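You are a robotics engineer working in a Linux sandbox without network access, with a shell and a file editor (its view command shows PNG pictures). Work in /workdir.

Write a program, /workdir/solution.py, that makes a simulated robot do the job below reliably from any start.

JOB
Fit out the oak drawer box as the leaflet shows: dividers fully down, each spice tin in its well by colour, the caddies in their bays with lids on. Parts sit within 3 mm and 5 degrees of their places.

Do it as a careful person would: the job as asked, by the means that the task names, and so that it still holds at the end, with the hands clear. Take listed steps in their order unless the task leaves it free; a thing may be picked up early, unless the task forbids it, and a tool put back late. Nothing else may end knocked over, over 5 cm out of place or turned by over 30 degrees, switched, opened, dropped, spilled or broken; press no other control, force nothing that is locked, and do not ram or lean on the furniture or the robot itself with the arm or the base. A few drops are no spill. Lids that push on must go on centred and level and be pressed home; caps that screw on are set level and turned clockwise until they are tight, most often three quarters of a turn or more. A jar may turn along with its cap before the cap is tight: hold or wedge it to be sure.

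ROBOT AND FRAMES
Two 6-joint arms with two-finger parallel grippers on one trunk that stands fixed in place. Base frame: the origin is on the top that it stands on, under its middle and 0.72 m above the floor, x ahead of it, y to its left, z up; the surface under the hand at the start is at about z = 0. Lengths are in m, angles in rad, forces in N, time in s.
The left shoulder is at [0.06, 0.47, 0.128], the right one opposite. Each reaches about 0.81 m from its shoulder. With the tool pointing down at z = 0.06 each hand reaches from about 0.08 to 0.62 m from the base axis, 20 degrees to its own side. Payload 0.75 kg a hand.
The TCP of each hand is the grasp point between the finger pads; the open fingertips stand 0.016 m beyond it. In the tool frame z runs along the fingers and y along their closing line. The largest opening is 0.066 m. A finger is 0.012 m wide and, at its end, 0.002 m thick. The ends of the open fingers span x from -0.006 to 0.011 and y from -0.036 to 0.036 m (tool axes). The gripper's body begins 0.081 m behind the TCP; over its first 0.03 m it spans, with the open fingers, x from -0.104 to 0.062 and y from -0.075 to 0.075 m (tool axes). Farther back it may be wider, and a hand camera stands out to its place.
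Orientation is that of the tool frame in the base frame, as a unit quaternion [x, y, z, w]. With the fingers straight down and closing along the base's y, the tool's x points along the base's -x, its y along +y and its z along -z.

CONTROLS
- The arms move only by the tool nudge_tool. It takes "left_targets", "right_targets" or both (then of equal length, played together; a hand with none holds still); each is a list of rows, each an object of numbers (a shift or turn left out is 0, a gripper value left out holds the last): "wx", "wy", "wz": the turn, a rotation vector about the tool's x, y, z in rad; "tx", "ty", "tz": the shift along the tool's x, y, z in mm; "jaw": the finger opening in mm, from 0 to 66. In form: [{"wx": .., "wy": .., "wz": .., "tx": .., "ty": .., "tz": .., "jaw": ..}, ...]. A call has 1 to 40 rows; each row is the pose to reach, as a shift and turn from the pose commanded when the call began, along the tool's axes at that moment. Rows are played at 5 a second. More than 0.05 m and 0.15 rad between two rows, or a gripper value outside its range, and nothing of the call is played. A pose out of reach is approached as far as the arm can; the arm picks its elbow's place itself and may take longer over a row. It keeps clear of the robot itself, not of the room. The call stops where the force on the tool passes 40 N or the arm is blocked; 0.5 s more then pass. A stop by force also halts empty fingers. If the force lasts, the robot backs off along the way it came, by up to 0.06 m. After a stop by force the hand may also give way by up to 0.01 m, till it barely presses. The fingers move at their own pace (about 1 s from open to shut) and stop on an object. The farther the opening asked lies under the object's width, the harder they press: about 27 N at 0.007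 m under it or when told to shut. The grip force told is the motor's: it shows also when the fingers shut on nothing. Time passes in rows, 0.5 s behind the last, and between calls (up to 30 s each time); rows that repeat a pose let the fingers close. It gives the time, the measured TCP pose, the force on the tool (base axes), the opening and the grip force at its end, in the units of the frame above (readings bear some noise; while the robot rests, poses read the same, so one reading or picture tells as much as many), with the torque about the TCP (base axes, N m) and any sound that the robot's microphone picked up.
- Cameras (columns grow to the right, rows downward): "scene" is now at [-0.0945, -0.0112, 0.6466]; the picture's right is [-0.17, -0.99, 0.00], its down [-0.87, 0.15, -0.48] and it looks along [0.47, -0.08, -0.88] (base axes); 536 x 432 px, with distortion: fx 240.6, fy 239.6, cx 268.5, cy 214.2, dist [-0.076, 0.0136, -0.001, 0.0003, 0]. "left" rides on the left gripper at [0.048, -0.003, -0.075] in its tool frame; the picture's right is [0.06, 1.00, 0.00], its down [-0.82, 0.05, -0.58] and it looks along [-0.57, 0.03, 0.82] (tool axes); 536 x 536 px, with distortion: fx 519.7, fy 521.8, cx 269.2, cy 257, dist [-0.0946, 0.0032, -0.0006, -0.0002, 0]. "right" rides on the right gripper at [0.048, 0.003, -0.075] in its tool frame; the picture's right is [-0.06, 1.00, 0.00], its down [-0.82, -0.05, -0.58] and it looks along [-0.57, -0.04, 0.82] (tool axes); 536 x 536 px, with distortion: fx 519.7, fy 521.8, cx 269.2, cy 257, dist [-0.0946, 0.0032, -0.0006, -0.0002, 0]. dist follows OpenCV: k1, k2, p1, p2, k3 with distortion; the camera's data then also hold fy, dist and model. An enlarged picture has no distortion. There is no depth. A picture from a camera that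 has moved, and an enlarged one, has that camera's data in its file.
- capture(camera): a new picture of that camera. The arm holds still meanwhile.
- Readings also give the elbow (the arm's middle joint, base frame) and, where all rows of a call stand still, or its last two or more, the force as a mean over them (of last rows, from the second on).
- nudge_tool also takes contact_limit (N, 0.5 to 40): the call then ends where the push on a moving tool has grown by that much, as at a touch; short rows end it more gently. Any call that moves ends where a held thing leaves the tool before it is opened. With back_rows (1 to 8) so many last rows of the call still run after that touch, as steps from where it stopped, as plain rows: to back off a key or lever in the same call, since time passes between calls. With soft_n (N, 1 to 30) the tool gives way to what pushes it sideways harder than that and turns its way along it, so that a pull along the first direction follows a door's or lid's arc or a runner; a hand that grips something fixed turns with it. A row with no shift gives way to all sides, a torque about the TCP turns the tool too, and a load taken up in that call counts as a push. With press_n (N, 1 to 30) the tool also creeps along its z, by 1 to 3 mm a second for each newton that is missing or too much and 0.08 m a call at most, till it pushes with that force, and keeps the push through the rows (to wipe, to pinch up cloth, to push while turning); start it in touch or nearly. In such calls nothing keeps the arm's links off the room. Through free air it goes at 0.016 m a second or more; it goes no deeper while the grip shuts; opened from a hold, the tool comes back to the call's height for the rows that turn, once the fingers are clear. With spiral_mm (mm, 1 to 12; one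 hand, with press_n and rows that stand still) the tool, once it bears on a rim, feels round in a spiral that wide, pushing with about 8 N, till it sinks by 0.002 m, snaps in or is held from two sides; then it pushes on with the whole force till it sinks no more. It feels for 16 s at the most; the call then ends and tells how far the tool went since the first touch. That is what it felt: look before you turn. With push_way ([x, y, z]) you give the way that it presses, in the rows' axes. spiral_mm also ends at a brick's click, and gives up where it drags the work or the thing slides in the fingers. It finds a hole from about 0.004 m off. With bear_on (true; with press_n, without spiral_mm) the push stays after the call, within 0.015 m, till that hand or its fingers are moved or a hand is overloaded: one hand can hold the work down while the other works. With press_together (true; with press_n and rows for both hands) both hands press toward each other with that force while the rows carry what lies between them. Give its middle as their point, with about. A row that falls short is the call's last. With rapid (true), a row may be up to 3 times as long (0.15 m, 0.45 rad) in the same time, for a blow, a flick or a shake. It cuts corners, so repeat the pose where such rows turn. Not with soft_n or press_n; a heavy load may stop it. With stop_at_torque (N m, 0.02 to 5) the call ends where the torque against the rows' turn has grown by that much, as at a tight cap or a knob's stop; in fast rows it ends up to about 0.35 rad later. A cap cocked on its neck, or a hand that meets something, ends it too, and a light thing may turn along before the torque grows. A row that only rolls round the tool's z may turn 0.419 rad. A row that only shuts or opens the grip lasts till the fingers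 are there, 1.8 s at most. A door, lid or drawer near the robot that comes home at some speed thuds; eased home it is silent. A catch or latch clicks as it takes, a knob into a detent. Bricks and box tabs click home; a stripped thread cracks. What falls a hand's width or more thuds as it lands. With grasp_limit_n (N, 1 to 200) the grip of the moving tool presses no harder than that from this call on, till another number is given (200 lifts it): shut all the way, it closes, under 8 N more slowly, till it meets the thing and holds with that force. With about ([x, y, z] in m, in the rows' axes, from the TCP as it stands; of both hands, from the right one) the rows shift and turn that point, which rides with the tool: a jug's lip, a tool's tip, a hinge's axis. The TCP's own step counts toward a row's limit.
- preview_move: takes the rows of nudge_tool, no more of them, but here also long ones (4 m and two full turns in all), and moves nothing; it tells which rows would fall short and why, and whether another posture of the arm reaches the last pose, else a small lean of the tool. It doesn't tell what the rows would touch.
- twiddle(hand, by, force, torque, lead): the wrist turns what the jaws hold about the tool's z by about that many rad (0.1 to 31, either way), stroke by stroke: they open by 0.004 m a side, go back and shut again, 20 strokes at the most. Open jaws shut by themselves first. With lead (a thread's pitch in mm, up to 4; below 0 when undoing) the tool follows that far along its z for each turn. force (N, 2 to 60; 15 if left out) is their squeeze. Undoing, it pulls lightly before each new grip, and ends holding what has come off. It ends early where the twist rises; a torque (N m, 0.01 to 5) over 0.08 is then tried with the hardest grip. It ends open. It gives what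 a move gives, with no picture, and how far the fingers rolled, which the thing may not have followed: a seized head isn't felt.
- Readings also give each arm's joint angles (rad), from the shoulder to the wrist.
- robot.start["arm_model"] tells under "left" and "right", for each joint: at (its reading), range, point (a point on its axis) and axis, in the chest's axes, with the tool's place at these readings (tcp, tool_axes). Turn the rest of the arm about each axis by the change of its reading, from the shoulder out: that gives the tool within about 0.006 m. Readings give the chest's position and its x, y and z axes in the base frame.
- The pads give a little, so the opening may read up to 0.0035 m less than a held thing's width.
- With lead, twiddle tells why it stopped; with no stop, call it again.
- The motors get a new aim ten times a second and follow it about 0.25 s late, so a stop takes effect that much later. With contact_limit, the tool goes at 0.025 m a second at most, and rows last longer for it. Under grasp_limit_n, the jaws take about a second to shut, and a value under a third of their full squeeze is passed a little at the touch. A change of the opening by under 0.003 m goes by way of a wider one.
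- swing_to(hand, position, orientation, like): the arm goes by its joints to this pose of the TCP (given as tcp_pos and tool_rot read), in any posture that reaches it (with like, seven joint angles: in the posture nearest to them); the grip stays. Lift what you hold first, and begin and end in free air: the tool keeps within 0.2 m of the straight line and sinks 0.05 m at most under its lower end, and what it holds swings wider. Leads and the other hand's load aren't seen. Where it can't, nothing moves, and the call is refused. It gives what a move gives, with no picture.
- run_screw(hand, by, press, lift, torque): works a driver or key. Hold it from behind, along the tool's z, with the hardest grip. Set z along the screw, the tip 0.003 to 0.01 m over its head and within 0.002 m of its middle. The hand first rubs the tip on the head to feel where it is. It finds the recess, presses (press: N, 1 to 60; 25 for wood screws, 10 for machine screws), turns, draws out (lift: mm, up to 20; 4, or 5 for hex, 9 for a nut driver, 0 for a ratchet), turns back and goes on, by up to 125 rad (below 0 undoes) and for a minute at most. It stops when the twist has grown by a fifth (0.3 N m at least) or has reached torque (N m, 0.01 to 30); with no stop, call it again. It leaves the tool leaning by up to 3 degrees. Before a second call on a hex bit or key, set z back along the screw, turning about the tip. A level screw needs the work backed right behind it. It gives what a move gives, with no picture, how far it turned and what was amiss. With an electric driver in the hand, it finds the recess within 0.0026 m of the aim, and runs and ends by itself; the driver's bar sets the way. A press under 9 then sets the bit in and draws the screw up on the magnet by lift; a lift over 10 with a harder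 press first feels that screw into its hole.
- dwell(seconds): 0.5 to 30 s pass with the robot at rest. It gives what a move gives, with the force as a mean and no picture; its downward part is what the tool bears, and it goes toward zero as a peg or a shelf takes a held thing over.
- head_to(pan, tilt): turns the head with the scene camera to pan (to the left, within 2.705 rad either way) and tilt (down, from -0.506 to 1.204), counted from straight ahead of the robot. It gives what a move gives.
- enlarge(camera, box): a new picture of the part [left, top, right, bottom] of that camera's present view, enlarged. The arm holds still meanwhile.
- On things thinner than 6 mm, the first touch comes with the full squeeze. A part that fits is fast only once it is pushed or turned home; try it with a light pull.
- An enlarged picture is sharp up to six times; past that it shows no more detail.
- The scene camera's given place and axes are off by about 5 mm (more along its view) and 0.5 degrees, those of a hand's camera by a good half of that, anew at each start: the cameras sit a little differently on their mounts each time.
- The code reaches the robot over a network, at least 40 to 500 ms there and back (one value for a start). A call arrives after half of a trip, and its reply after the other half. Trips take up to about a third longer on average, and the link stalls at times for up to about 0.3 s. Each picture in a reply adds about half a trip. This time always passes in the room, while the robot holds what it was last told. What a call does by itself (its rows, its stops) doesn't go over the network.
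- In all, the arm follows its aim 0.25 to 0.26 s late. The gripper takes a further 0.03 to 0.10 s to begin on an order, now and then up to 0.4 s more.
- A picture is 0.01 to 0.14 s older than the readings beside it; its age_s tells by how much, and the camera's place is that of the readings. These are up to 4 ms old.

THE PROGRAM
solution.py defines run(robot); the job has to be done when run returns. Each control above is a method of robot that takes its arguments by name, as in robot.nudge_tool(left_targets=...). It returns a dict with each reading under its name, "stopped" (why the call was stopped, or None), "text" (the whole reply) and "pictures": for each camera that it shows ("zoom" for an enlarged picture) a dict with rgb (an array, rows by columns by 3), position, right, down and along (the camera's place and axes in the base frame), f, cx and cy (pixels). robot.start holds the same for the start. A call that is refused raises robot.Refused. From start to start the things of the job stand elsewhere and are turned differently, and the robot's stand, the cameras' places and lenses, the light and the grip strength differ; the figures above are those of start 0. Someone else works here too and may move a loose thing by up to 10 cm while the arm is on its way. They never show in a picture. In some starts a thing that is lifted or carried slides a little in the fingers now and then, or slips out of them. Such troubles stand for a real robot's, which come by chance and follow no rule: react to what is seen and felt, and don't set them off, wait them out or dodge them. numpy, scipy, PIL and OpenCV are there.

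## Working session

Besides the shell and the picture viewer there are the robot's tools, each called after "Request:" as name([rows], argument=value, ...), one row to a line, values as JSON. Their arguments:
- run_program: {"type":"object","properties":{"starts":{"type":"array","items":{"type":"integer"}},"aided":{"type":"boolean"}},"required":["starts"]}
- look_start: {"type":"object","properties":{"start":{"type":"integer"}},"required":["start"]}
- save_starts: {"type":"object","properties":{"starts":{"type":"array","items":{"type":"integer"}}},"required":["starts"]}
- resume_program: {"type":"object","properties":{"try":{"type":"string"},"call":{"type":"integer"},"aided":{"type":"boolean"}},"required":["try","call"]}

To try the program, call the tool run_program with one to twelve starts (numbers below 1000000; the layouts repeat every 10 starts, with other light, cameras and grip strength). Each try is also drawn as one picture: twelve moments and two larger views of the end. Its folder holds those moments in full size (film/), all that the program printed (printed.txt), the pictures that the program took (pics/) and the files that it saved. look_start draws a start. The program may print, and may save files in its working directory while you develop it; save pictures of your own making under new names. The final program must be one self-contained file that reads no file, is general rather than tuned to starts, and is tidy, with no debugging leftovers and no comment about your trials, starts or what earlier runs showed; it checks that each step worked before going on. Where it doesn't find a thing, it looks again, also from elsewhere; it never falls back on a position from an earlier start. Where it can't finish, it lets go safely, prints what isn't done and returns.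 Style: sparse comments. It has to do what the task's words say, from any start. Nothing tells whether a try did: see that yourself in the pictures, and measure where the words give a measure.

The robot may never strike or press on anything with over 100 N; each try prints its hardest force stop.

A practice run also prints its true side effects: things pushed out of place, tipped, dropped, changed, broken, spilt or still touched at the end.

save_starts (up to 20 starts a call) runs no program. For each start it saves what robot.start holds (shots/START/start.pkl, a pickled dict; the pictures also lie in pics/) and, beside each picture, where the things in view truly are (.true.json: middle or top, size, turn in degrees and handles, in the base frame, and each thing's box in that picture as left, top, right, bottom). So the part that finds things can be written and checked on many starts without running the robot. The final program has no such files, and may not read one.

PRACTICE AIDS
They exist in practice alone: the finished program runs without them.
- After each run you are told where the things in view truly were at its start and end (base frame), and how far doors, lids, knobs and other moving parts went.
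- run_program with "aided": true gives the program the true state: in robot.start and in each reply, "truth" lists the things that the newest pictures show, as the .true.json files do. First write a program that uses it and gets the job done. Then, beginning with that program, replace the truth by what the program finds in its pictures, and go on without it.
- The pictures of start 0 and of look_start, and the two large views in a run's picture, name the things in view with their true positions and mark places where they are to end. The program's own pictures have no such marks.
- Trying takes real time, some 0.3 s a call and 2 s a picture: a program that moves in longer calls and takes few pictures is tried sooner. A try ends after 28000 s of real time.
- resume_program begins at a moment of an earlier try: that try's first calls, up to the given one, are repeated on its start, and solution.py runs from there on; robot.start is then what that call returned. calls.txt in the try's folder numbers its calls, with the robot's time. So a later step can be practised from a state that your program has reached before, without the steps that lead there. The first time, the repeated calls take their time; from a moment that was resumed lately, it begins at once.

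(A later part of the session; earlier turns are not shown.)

```bash
cd /workdir && cat build.sh edit.py; echo ------; cat hooks.py; echo ------; cat inject.py; echo -----; cat until.py; echo ----; cat src/a_geom.py | head -90
```

```text
#!/bin/sh
cd /workdir; cat src/*.py $@ > solution.py; python -m pyflakes solution.py 2>/dev/null | grep -v "redefinition\|unused" ; python -c "import ast;ast.parse(open('solution.py').read())"; wc -l solution.py
def sub(path,*pairs):
    s=open(path).read()
    for a,b in pairs:
        assert s.count(a)==1,(path,s.count(a),a)
        s=s.replace(a,b)
    open(path,'w').write(s)
def cut(path,a,b,new):
    s=open(path).read(); assert s.count(a)==1,(path,s.count(a),a); i=s.index(a); j=s.index(b,i+len(a)) if b else len(s)
    open(path,'w').write(s[:i]+new+s[j:])
------


def from_quat(q):
    q = np.asarray(q, float) / np.linalg.norm(q)
    s = np.linalg.norm(q[:3])
    return rot(q[:3] / max(s, 1e-12) * 2 * math.atan2(s, q[3]))




# ======================= development hooks
import time as _t, pickle as _pk, os as _os, traceback as _tb, copy as _cp
np.set_printoptions(precision=1,suppress=True,linewidth=220)
_S=dict(cap=(2800,14),n=0,t0=_t.time(),rt=0,truth={},log=None,world=None,pics=0,calls=0)
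def LOG(*a):
    if _S['log'] is None: _S['log']=open('log.txt','w')
    print(f"{_S['calls']:4d}",*a,file=_S['log'],flush=True)
def _f(v,k=1000,p=1): return '('+' '.join(f'{x*k:.{p}f}' for x in np.ravel(v))+')'
def _d(d): return _f(d[:3])+_f(d[3:],1/DEG)
class _Cap(BaseException): pass
class _Rec:
    def __init__(s,r): s.r=r; s.start=r.start; s.Refused=r.Refused
    def __getattr__(s,n):
        def f(**k):
            r=getattr(s.r,n)(**k); _S['calls']+=1; _S['rt']=r.get('time_s',_S['rt']); _S['pics']+=len(r.get('pictures') or ())
            if _t.time()-_S['t0']>_S['cap'][0] or _S.get('tr',0)>_S['cap'][1]: raise _Cap('dev cap')
            if 'out of reach' in r['text']: LOG('SHORT',[l for l in r['text'].split('\n') if 'out of reach' in l][0][-110:])
            if 'time_s' in r and 'left_ft_force' in r: _S['last']=r
            if r.get('truth'): _S['truth']=r['truth']
            if r.get('stopped'): LOG('STOPPED',r['stopped'])
            for l in r['text'].split('\n'):
                if any(w in l.lower() for w in('sound','heard','click','thud','microph')): LOG('SOUND',l[:150])
            return r
        return f
def _wrap(cls,name,before=None,after=None):
    old=getattr(cls,name)
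    def f(self,*a,**k):
        x=before(self,*a,**k) if before else None
        r=old(self,*a,**k)
        if after: after(self,r,x,*a,**k)
        return r
    setattr(cls,name,f)
def _overlay(f):
    ims=[]
    for v,(pic,_) in enumerate(f.views):
        im=np.zeros((536,536,3),np.uint8); im[:pic.height]=pic.rgb
        uv=f.uv+f.normal*(f.J@(f.u-f.origin))[:,None]
        for p,ok,n in zip(uv[f.view==v],f.agrees[f.view==v],f.names[f.view==v]):
            cv2.circle(im,tuple(np.rint(p).astype(int).tolist()),1,((0,255,0) if n in f.unknowns and n!='box' else (0,200,255)) if ok else (255,0,255),-1)
        ims.append(im)
    im=np.hstack(ims); cv2.putText(im,str(_S['n']),(3,16),0,.6,(255,255,0),2)
    cv2.imwrite(f"f{_S['n']:03d}.jpg",im[...,::-1],[1,88])
def _state(w):
    return dict(things={t.name:(t.parent and t.parent.name,t.local,t.done,t.host and t.host.name,t.seat,t.origin) for t in w.things()},arms={a.name:{k:_cp.deepcopy(getattr(a,k)) for k in('q','width','error','slack','camera')} for a in w.arms},tint=w.tint,head=w.head.cam)
def _pic(p): return dict(png=cv2.imencode('.jpg',p.rgb,[1,97])[1],cam=p.cam,focal=p.focal,centre=p.centre,dist=p.dist,tint=p.tint,carrier=p.carrier and p.carrier.name)
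def _fit(w,f,t0,views,spreads,effort=1,**k):
    if len(views)==1 and not views[0].carrier and views[0].focal[0]<620 or _S.get('quiet'): return
    _S['n']+=1
    _pk.dump((_state(w),[_pic(v) for v in views],{x.name:s for x,s in spreads.items()},effort,_S['truth']),open(f"f{_S['n']:03d}.pkl",'wb'))
    if f is None: LOG('   fit',_S['n'],'NONE'); return
    _overlay(f)
    o=[]
    for n,u in f.unknowns.items():
        d=gap(f.poses[n],u.T)
        o.append(n[:5]+(_d(d) if n!='box' else _f(d[:2])+_f(d[5:],1/DEG))+(''if n in('left','right') else '['+' '.join('%d:%.0f'%(f.support(n,v)[0],100*f.support(n,v)[1]) for v in range(len(views)))+' q%.0f]'%(100*f.quality(n))))
    LOG('   fit',_S['n'],' '.join(o),'%.1fs'%(_t.time()-t0))
_wrap(World,'fit',lambda *a,**k:_t.time(),_fit)
def _follow(a,r,x,path,jaw=None,rest=2,anchor=False,**k):
    if rest and VERBOSE: LOG('   ',a.name[0],'MOVE' if anchor else 'move',len(path),'err',_d(gap(a.at(),path[-1])),'q',_f(a.q-a.joints(path[-1]),p=0),'F',_f(_S['last'][a.name+'_ft_force'],1,0),'w%.1f'%(a.width*1e3))
_wrap(Arm,'follow',None,_follow)
_wrap(Arm,'grip',None,lambda a,r,x,jaw,*k:LOG('   ',a.name[0],'grip %.1f -> %.1f  %.0fN'%(jaw*1e3,a.width*1e3,_S['last'][a.name+'_grip_force'])))
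def _gs(hold):
    a,g=hold; tip=apply(g.T,[PAD_X,0,TIP])*1e3; return f"{a.name[0].upper()}({tip[0]:.0f},{tip[1]:.0f},{tip[2]:.0f}|{math.degrees(math.asin(g.T[2,0])):.0f})"
_wrap(Planner,'plan',lambda s,*a:_t.time(),lambda s,r,t0,*a:LOG('PLAN',s.thing.name,_gs(r.first),'' if r.meeting is None else _f(r.meeting[:3,3],p=0)+'%.0f '%(yaw_of(r.meeting)/DEG)+_gs(r.last),'' if r.stop is None else 'STOP'+_f(r.stop[:3,3],p=0),'cost %.1f %.1fs'%(r.cost,_t.time()-t0),'real %.0f robot %.0f'%(_t.time()-_S['t0'],_S['rt'])))
_wrap(Job,'recover',lambda j,thing,tr:_S.update(tr=_S.get('tr',0)+1) or LOG('TROUBLE',thing.name,repr(tr)[:120] if isinstance(tr,Trouble) else 'BUG('+''.join(_tb.format_exception(tr)),[_f(a.at()[:3,3],p=0) for a in j.world.arms]))
_wrap(Job,'pass_stage',None,lambda j,r,x,arm,thing,st,p,v:LOG('  STAGE',st.gate,'%d'%v,thing.kind,_f(p,1),'ok' if r else 'BLOCKED',_where(j,thing).split('est')[0]))
def _where(j,thing):
    if thing.seat is None or thing.local is None: return ''
    B_=inv(j.box.at()); s='off'+_d(gap(B_@thing.at(),B_@thing.ideal()))
    c=corners(thing.shape,thing.at()).mean(0); T=[t for t in _S['truth'] or () if np.linalg.norm(np.array(t['centre'])-c)<.02 and 'box' not in t['name']]; B=[t for t in _S['truth'] or () if 'box' in t['name']]
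    if T and B:
        t=min(T,key=lambda t:np.linalg.norm(np.array(t['centre'])-c)); b=B[0]; G=shift(*b['centre'][:2],.002)@rz(b['yaw']*DEG)@shift(0,-.025)
        s+=' est-true'+_f(apply(B_,c)-apply(inv(G),t['centre']))
    return s
_wrap(Job,'measure',None,lambda j,r,x,arm,thing,*a,**k:LOG('  MEAS',_where(j,thing)))
_wrap(Job,'check',None,lambda j,r,x,things:[LOG('  CHECK',t.name,t.done,_where(j,t)) for t in things])
_wrap(Job,'go_home',None,lambda j,r,x,arm,thing:LOG('  STAGE 0 0,0','ok' if r else 'BLOCKED'))
_wrap(Job,'press',lambda j,t:LOG('PRESS',t.name))
_wrap(Planner,'stroking',None,lambda p,r,*a:LOG('PLAN STROKE',r[0].name,_f(r[2].point,p=0),_f(r[2].way,p=0),r[2].depth))
def _bp(w,r,x,thing,views,seeds,spread,*a):
    _S['quiet']=False; LOG('  SEARCH',thing.name,len(seeds),_f(corners(thing.shape,thing.at()).mean(0),p=0),'q%.2f'%r); w.fit(views,{thing:spread(thing)},0)
_wrap(World,'best_pose',lambda *a:_S.update(quiet=True),_bp)
def _truth(w):
    o=[]
    for t in _S['truth'] or ():
        d=min(np.linalg.norm(corners(x.shape,x.at()).mean(0)-t['centre']) for x in w.things())
        if d>.016 and 'box' not in t['name']: o.append(t['name']+_f(t['centre'],p=0)+_f(t['foot_top_z'],p=0)+'%.0f'%(d*1e3))
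    return ' UNEXPLAINED '+' '.join(o) if o else ''
_wrap(World,'refresh',None,lambda w,r,x,lost=None:LOG('REFRESH',lost and lost.local is not None and _d(gap(lost.at(),np.eye(4))),'missing',[t.name for t in w.parts if t.local is None],_truth(w)))
_wrap(World,'survey',None,lambda w,r,x:LOG('SURVEY',' '.join(t.name[:3]+_f(t.at()[:3,3],p=0) for t in w.things()),'fix',_d(gap(w.head_fix,np.eye(4))),_truth(w)))
VERBOSE=True
_run=run
def run(robot):
    try: _run(_Rec(robot))
    except (Exception,_Cap): LOG(_tb.format_exc()); print(_tb.format_exc()[-30:])
    print('real %.0f robot %.0f pics %d calls %d'%(_t.time()-_S['t0'],_S['rt'],_S['pics'],_S['calls']))
def _twu(w,r,x,thing,views): LOG('  WAYS',thing.name,[round(v) for _,v in thing.ways],'turned %.0f'%(apart(x,thing.local)[1]/DEG))
_wrap(World,'tell_way_up',lambda w,t,v:t.local,_twu)
_wrap(Job,'wedged',None,lambda j,r,x,t:r and LOG('  STAGE W 0,0 BLOCKED'))
------


# ======================= development: open the fingers on the way to practise recovery
_I={}
_S['cap']=(3300,30)
def _choose(job):
    w=job.world; rng=_I['rng']=np.random.default_rng(int(w.head.rgb.sum())%100000); _I['w']=w
    _I['todo']=CHOOSE(w,rng); LOG('INJECT plan',[t.name for t in _I['todo']])
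_wrap(Job,'fit_out',_choose)
_play=Arm.play
def _inj(arm,poses,jaws):
    t=_I.get('w') and _I['w'].held(arm)
    if not t or t not in _I['todo'] or len(poses)<16: return _play(arm,poses,jaws)
    _I['todo'].remove(t); rng=_I['rng']
    k=int(rng.integers(8,12)) if rng.random()<EARLY else int(rng.integers(12,len(poses)-2))
    tilt={'tin':.5,'caddy':.55,'lid':.4,'rack':.0}.get(t.kind,.1)*rng.choice([-1,1])*rng.uniform(.6,1.1)
    A=poses[k]; B=raised(A,.012)@(rx(tilt) if t in _I['w'].dividers or rng.random()<.6 else ry(tilt))
    if strain(arm,B)==math.inf: B=A
    P=poses[:k+1]+line(A,B)+[B]*2; _play(arm,P,jaws[:1]*len(P)); _play(arm,[B]*2,[min(OPEN,t.grasp.width+.03)]*2)
    raise Dropped('let go for practice')
Arm.play=_inj
EARLY=.85
_wrap(Job,'complete',lambda j,t:(_ for _ in ()).throw(_Cap('enough')) if t.name==UNTIL else None)
UNTIL='black tin'
def CHOOSE(w,rng): return [w.tins[i] for i in rng.permutation(5)[:2]]+[w.caddies[rng.integers(3)],w.lids[rng.integers(3)]]+[w.rack]*int(rng.random()<.3)
def CHOOSE(w,rng): return [w.dividers[i] for i in sorted(rng.permutation(4)[:3])]
def CHOOSE(w,rng): return [w.dividers[0],w.dividers[1+rng.integers(3)]]+[w.rack]*int(rng.random()<.4)
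UNTIL=None
def CHOOSE(w,rng): return [w.tins[i] for i in rng.permutation(5)[:2]]+[w.caddies[i] for i in rng.permutation(3)[:1]]+[w.lids[rng.integers(3)]]
EARLY=.6
_S['cap']=(5000,30)
def CHOOSE(w,rng): return [w.rack]*int(rng.random()<.5)+[w.caddies[i] for i in rng.permutation(3)[:1]]+[w.lids[i] for i in rng.permutation(3)[:2]]
EARLY=.4
_S['cap']=(3500,20)
-----
_wrap(Job,'complete',lambda j,t:(_ for _ in ()).throw(_Cap('enough')) if t.name=='black tin' else None)
----
import copy
import math
from collections import namedtuple

import cv2
import numpy as np
from scipy.spatial import ConvexHull

MM = 0.001
DEG = math.pi / 180


# ---------------------------------------------------------------- poses

def rot(v):
    return cv2.Rodrigues(np.asarray(v, float))[0]


def rotvec(R):
    w = np.array([R[2, 1] - R[1, 2], R[0, 2] - R[2, 0], R[1, 0] - R[0, 1]]) / 2
    s, c = np.linalg.norm(w), (R[0, 0] + R[1, 1] + R[2, 2] - 1) / 2
    if c < -0.9:
        return cv2.Rodrigues(np.ascontiguousarray(R[:3, :3]))[0].ravel()
    return w if s < 1e-12 else w * math.atan2(s, c) / s


def pose(p=(0, 0, 0), R=None):
    T = np.eye(4)
    T[:3, 3] = p
    if R is not None:
        T[:3, :3] = R
    return T


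def shift(x=0.0, y=0.0, z=0.0):
    return pose((x, y, z))


def turn(axis, a):
    i, j = (axis + 1) % 3, (axis + 2) % 3
    T = np.eye(4)
    T[i, i] = T[j, j] = math.cos(a)
    T[j, i] = math.sin(a)
    T[i, j] = -T[j, i]
    return T


def rx(a):
    return turn(0, a)


def ry(a):
    return turn(1, a)


def rz(a):
    return turn(2, a)


def inv(T):
    return pose(-T[:3, :3].T @ T[:3, 3], T[:3, :3].T)


def apply(T, P):
    return np.asarray(P) @ T[:3, :3].T + T[:3, 3]


def moved(T, d):
    """T shifted by d[:3] and turned about its own origin by d[3:], both in its parent's axes."""
    return pose(T[:3, 3] + d[:3], rot(d[3:]) @ T[:3, :3])


def gap(A, B):
    """The d for which moved(B, d) is A."""
    return np.r_[A[:3, 3] - B[:3, 3], rotvec(A[:3, :3] @ B[:3, :3].T)]


def apart(A, B):
    d = gap(A, B)
    return np.linalg.norm(d[:3]), np.linalg.norm(d[3:])


def yaw_of(T):
    return math.atan2(T[1, 0] - T[0, 1], T[0, 0] + T[1, 1])


def wrap(a, period=2 * math.pi):
    return (a + period / 2) % period - period / 2
```

```bash
cd /workdir && cat src/d_find.py; grep -n "def corners" -A12 src/b_vision.py; grep -n "def edge_points" -A8 src/*.py; grep -n "class Shape" -A75 src/b_vision.py
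```

```text
# ---------------------------------------------------------------- finding things

CELL = 2 * MM
WORKTOP = np.array([[-0.08, -0.84], [0.76, 0.72]])


def likeness(log_rgb, colour):
    mean, spread = COLOURS[colour]
    c = np.stack([log_rgb[..., 0] - log_rgb[..., 1], log_rgb[..., 2] - log_rgb[..., 1], log_rgb.mean(-1)], -1)
    return np.exp(-0.5 * (((c - mean) / spread) ** 2).sum(-1))


class Overhead:
    """A picture redrawn from straight above for any height, so that shapes can be slid over it."""

    WAYS, PAD = 12, 120

    def __init__(self, picture):
        self.picture, self.eye = picture, picture.cam[:3, 3]
        w, h = picture.width, picture.height
        rays = picture.rays([(0, 0), (w, 0), (0, h), (w, h), (w / 2, h / 2)]) @ picture.cam[:3, :3].T
        feet = self.eye[:2] + rays[:, :2] * self.eye[2] / np.maximum(-rays[:, 2:], 0.05)
        self.low, high = np.maximum(feet.min(0), WORKTOP[0]), np.minimum(feet.max(0), WORKTOP[1])
        self.middle = np.clip(feet[-1], self.low, high)
        self.grid = np.stack(np.meshgrid(*[np.arange(a, b, CELL) for a, b in zip(self.low, high)]), -1)
        self.layers = {}

    def plane(self, z):
        return np.dstack([self.grid, np.full(self.grid.shape[:2], z)])

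    def colours(self, z):
        uv = self.picture.project(apply(inv(self.picture.cam), self.plane(z)))
        seen = self.picture.inside(uv) * sample(self.picture.weight, uv)
        return sample(self.picture.log, uv) - self.picture.tint, seen

    def layer(self, z):
        """For each direction, a padded map of how plain (0 to 255) an edge runs that way."""
        if z not in self.layers:
            view, seen = self.colours(z)
            vivid = view + 1.5 * (view - view.mean(-1, keepdims=True))
            gx, gy = [cv2.Sobel(vivid, cv2.CV_32F, i, 1 - i, scale=0.25) for i in (1, 0)]
            power = (gx * gx + gy * gy).mean(-1)
            plain = seen * power / (cv2.dilate(power, np.ones((3, 3), np.uint8)) + 0.08 ** 2)
            across = np.arctan2((2 * gx * gy).mean(-1), (gx * gx - gy * gy).mean(-1))
            maps = []
            for k in range(self.WAYS):
                m = (plain * np.maximum(-np.cos(across - 2 * math.pi * k / self.WAYS), 0) ** 3).astype(np.float32)
                m = 0.3 * m + 0.7 * cv2.dilate(m, np.ones((3, 3), np.uint8))
                maps.append(np.pad(np.rint(255 * m).astype(np.uint8), self.PAD))
            self.layers[z] = maps
        return self.layers[z]

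    def outside(self, outlines):
        free = np.ones(self.grid.shape[:2], np.float32)
        for outline in outlines:
            cv2.fillConvexPoly(free, cv2.convexHull(np.rint((outline[:, :2] - self.low) / CELL).astype(np.int32)), 0.0)
        return free

    def stamp(self, group):
        """Some visible level edge points of a group of (shape, pose), in order round it: height, cell, direction."""
        here = shift(*self.middle)
        found = []
        for shape, T in group:
            eye = apply(inv(here @ T), self.eye)
            P, along, _ = shape.edges(eye)
            keep = np.flatnonzero(np.abs(along @ T[2, :3]) < 0.5)[::1 + len(P) // 400]
            keep = keep[~shape.hides(eye, P[keep])]
            found.append(np.c_[apply(T, P[keep]), along[keep] @ T[:2, :3].T])
        E = np.concatenate(found)
        heights, counts = np.unique(np.rint(E[:, 2] / 0.006) * 0.006, return_counts=True)
        levels = heights[np.argsort(-counts)[:2]]
        E = E[np.argsort(np.arctan2(E[:, 1], E[:, 0]))][np.linspace(0, len(E) - 1, 80).astype(int)]
        z = levels[np.abs(E[:, 2:3] - levels).argmin(1)]
        sight = E[:, :3] + here[:3, 3] - self.eye
        cells = np.rint((E[:, :2] + sight[:, :2] * ((z - E[:, 2]) / sight[:, 2])[:, None]) / CELL).astype(int)
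        ways = np.rint(np.arctan2(E[:, 4], E[:, 3]) / math.pi * self.WAYS).astype(int) % self.WAYS
        return z, np.clip(cells + self.PAD, 0, 2 * self.PAD), ways

    def candidates(self, group, colour, yaws, count, chance):
        """The likeliest poses of the group among the given turns and all shifts; chance weighs the places."""
        h, w = self.grid.shape[:2]
        best, best_yaw = np.zeros((2, h, w))
        for a in yaws:
            sides = np.zeros((5, h, w), np.uint16)
            heights, cells, ways = self.stamp([(s, rz(a) @ T) for s, T in group])
            for i, (z, (x, y), way) in enumerate(zip(heights, cells, ways)):
                sides[i // 16] += self.layer(z)[way][y:y + h, x:x + w]
            score = (0.14 * sides.sum(0, dtype=np.uint16) + 0.3 * sides.min(0)) / (16 * 255)
            best_yaw[score > best] = a
            best = np.maximum(best, score)
        tone = cv2.blur(likeness(self.colours(0.8 * heights.max())[0], colour), (17, 17))
        if colour == "oak":
            tone = cv2.dilate(tone, np.ones((21, 21), np.uint8))  # the hollow parts are dark inside
        best = np.ascontiguousarray(best * np.minimum(0.15 + tone, 0.6) / 0.6 * chance)
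        out = []
        for _ in range(count):
            row, column = np.unravel_index(best.argmax(), best.shape)
            out.append((best[row, column], shift(*self.grid[row, column]) @ rz(best_yaw[row, column])))
            cv2.circle(best, (int(column), int(row)), 9, 0.0, -1)
        return out

    def cells(self, P, z):
        """Where the sight lines to points cross the padded map of height z."""
        sight = P - self.eye
        return (P[..., :2] + sight[..., :2] * (z - P[..., 2:]) / sight[..., 2:] - self.low) / CELL + self.PAD

    def agreement(self, shape, T, shifts, blur, z=0.05):
        """How well the edges bear out a shape at any pose T, for each of the shifts."""
        if (z, blur) not in self.layers:
            kernel = np.ones((blur, blur), np.uint8)
            self.layers[z, blur] = np.array([cv2.GaussianBlur(cv2.dilate(m, kernel), (0, 0), blur / 2.5)
                                             for m in self.layer(z)])
        edges, eye = self.layers[z, blur], apply(inv(T), self.eye)
        P, along, _ = shape.edges(eye)
        keep = np.arange(0, len(P), 1 + len(P) // 70)
        keep = keep[~shape.hides(eye, P[keep])]
        a, b = [self.cells(apply(T, P[keep] + k * along[keep]), z) for k in (0, MM)]
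        ways = np.rint(np.arctan2(*(b - a).T[::-1]) / math.pi * self.WAYS) % self.WAYS
        middle, strides = apply(T, P.mean(0)), (1, edges.shape[2])
        moves = np.rint(self.cells(middle + shifts, z) - self.cells(middle, z)) @ strides
        moves, back = np.unique(moves, return_inverse=True)
        index = (np.rint(a) @ strides + ways * edges[0].size)[:, None] + moves
        return edges.take(index.astype(int), mode="clip").mean(0)[back]


def any_way_up(maps, shape, T):
    """The likeliest poses of a shape near T however it is tilted, from coarse to fine."""
    rng, P = np.random.default_rng(0), corners(shape, np.eye(4))
    centre = pose(P.mean(0))
    slim = np.ptp(P[:, 1]) > 0.15
    wide, narrow = np.array([(0.2, 0.7, 0.2), (0.05, 0.2, 0.05)] if slim else [2.0, 0.13])
    best = [T @ centre]
    rounds = (1500, wide, 9, 5, 3, 40), (12, narrow, 2, 4, 2, 15), (14, narrow / 2, 2, 2, 1, 4)
    for tries, turns, reach, step, blur, keep in rounds:
        shifts = (np.indices([2 * reach + 1] * 3).reshape(3, -1).T - reach) * step * MM
        rated = []
        for B in best:
            tried = []
            for i in range(tries):
                C = B @ pose(R=rot(rng.normal(size=3) * turns * (i > 0)))
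                score = sum(m.agreement(shape, C @ inv(centre), shifts, blur) for m in maps)
                score[apply(C @ inv(centre), P)[:, 2].min() + shifts[:, 2] < -0.012] = 0
                tried.append((score.max(), pose(shifts[score.argmax()]) @ C))
            rated += sorted(tried, key=lambda x: -x[0])[:keep if len(best) == 1 else 1]
        best = [C for _, C in sorted(rated, key=lambda x: -x[0])[:keep]]
    return [C @ inv(centre) for C in best]


class Change:
    """Where two pictures from the same camera differ."""

    def __init__(self, before, after):
        self.picture = after
        difference = after.log - before.log
        difference = np.abs(difference - np.median(difference.reshape(-1, 3), 0)).max(2)
        self.changed = cv2.blur((difference > 0.06).astype(np.float32), (5, 5))

    def at(self, P):
        return np.minimum(1.0, 1.3 * sample(self.changed, self.picture.project(apply(inv(self.picture.cam), P))))


def best_map(maps, T):
    return min(maps, key=lambda m: np.abs(m.picture.project(apply(inv(m.picture.cam), T[:3, 3]))
                                          / (m.picture.width, m.picture.height) - 0.5).max())


def colour_match(picture, shape, T, colour):
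    """How much of the shape's visible area has the colour."""
    back = inv(picture.cam)
    outline = picture.project(apply(back @ T, shape.edges(apply(inv(T), picture.cam[:3, 3]))[0]))
    lo, hi = outline.min(0), outline.max(0)
    uv = np.stack(np.meshgrid(np.linspace(lo[0], hi[0], 30), np.linspace(lo[1], hi[1], 30)), -1).reshape(-1, 2)
    uv = uv[picture.inside(uv)]
    if len(uv):
        far = picture.rays(uv) * 2
        uv = uv[~unhidden(far, [(shape, back @ T, -MM)])]
    return float(likeness(sample(picture.log, uv) - picture.tint, colour).mean()) if len(uv) > 10 else 0.0
174:def corners(shape, T, margin=0.0):
175-    P = edge_points(shape, np.eye(4))
176-    lo, hi = np.minimum(P.min(0), 0) - margin, P.max(0) + margin
177-    return apply(T, [(x, y, z) for z in (lo[2], hi[2]) for x in (lo[0], hi[0]) for y in (lo[1], hi[1])])
178-
179-
180-def unhidden(P, solids):
181-    """Which points of the camera's frame lie behind none of the (shape, pose, growth) solids."""
182-    free = np.ones(len(P), bool)
183-    for shape, T, grow in solids:
184-        back = inv(T)
185-        free[free] = ~shape.hides(back[:3, 3], apply(back, P[free]), grow)
186-    return free
src/b_vision.py:170:def edge_points(shape, T):
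src/b_vision.py-171-    return apply(T, shape.edges(np.ones(3))[0])
src/b_vision.py-172-
src/b_vision.py-173-
src/b_vision.py-174-def corners(shape, T, margin=0.0):
src/b_vision.py-175-    P = edge_points(shape, np.eye(4))
src/b_vision.py-176-    lo, hi = np.minimum(P.min(0), 0) - margin, P.max(0) + margin
src/b_vision.py-177-    return apply(T, [(x, y, z) for z in (lo[2], hi[2]) for x in (lo[0], hi[0]) for y in (lo[1], hi[1])])
src/b_vision.py-178-
60:class Shape:
61-    """Solid blocks, wedges and upright rods, and the edges that a camera sees on them. Built in mm."""
62-
63-    def __init__(self):
64-        self.blocks, self.wedges, self.rods, self.holes = [], [], [], []
65-        self.lines, self.rings = [], []
66-        self._dense = None
67-
68-    def block(self, x, y, z, edges=False):
69-        self.blocks.append(np.array([sorted(x), sorted(y), sorted(z)], float).T * MM)
70-        if edges:
71-            self.frame(x, y, z[0]).frame(x, y, z[1]).posts(x, y, z)
72-        return self
73-
74-    def wedge(self, corners):
75-        self.wedges.append(np.unique(ConvexHull(np.array(corners, float) * MM).equations.round(6), axis=0))
76-        return self
77-
78-    def rod(self, r, z):
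79-        self.rods.append(np.array([r, z[0], z[1]]) * MM)
80-        return self
81-
82-    def hole(self, y, r):
83-        self.holes.append(np.array([y, r]) * MM)
84-        return self
85-
86-    def path(self, *points):
87-        P = np.array(points, float) * MM
88-        self.lines += list(zip(P, P[1:]))
89-        return self
90-
91-    def frame(self, x, y, z):
92-        return self.path(*[(x[i], y[j], z) for i, j in ((0, 0), (1, 0), (1, 1), (0, 1), (0, 0))])
93-
94-    def posts(self, xs, ys, z):
95-        for x in xs:
96-            for y in ys:
97-                self.path((x, y, z[0]), (x, y, z[1]))
98-        return self
99-
100-    def ring(self, r, z, y=0.0):
101-        self.rings.append(np.array([r, y, z]) * MM)
102-        return self
103-
104-    def edges(self, eye):
105-        """Points about 1 mm apart on all edges, their directions, and their edge number plus fraction."""
106-        if self._dense is None:
107-            parts = [self._line(a, b) for a, b in self.lines]
108-            for r, y, z in self.rings:
109-                t = np.arange(0.5, round(2 * math.pi * r / MM)) / round(2 * math.pi * r / MM)
110-                c, s = np.cos(2 * math.pi * t), np.sin(2 * math.pi * t)
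111-                parts.append(np.c_[r * c, y + r * s, z + 0 * t, -s, c, 0 * t, t])
112-            self._dense = parts
113-        parts = list(self._dense)
114-        for r, z0, z1 in self.rods:
115-            spread = math.acos(min(1.0, r / max(math.hypot(eye[0], eye[1]), 1e-9)))
116-            for a in math.atan2(eye[1], eye[0]) + np.array([-spread, spread]):
117-                x, y = r * math.cos(a), r * math.sin(a)
118-                parts.append(self._line(np.array([x, y, z0]), np.array([x, y, z1])))
119-        E = np.concatenate(parts)
120-        return E[:, :3], E[:, 3:6], E[:, 6] + np.repeat(np.arange(len(parts)), [len(p) for p in parts])
121-
122-    @staticmethod
123-    def _line(a, b):
124-        length = np.linalg.norm(b - a)
125-        n = max(1, round(length / MM))
126-        t = np.arange(0.5, n) / n
127-        return np.c_[a + t[:, None] * (b - a), np.tile((b - a) / length, (n, 1)), t]
128-
129-    def hides(self, eye, P, grow=-0.15 * MM):
130-        """Which of the sight lines from eye to the points pass through the solid."""
131-        d = P - eye
132-        d = np.where(np.abs(d) < 1e-9, 1e-9, d)
133-        hidden = np.zeros(len(P), bool)
134-        for lo, hi in self.blocks:
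135-            a, b = (lo - grow - eye) / d, (hi + grow - eye) / d
```

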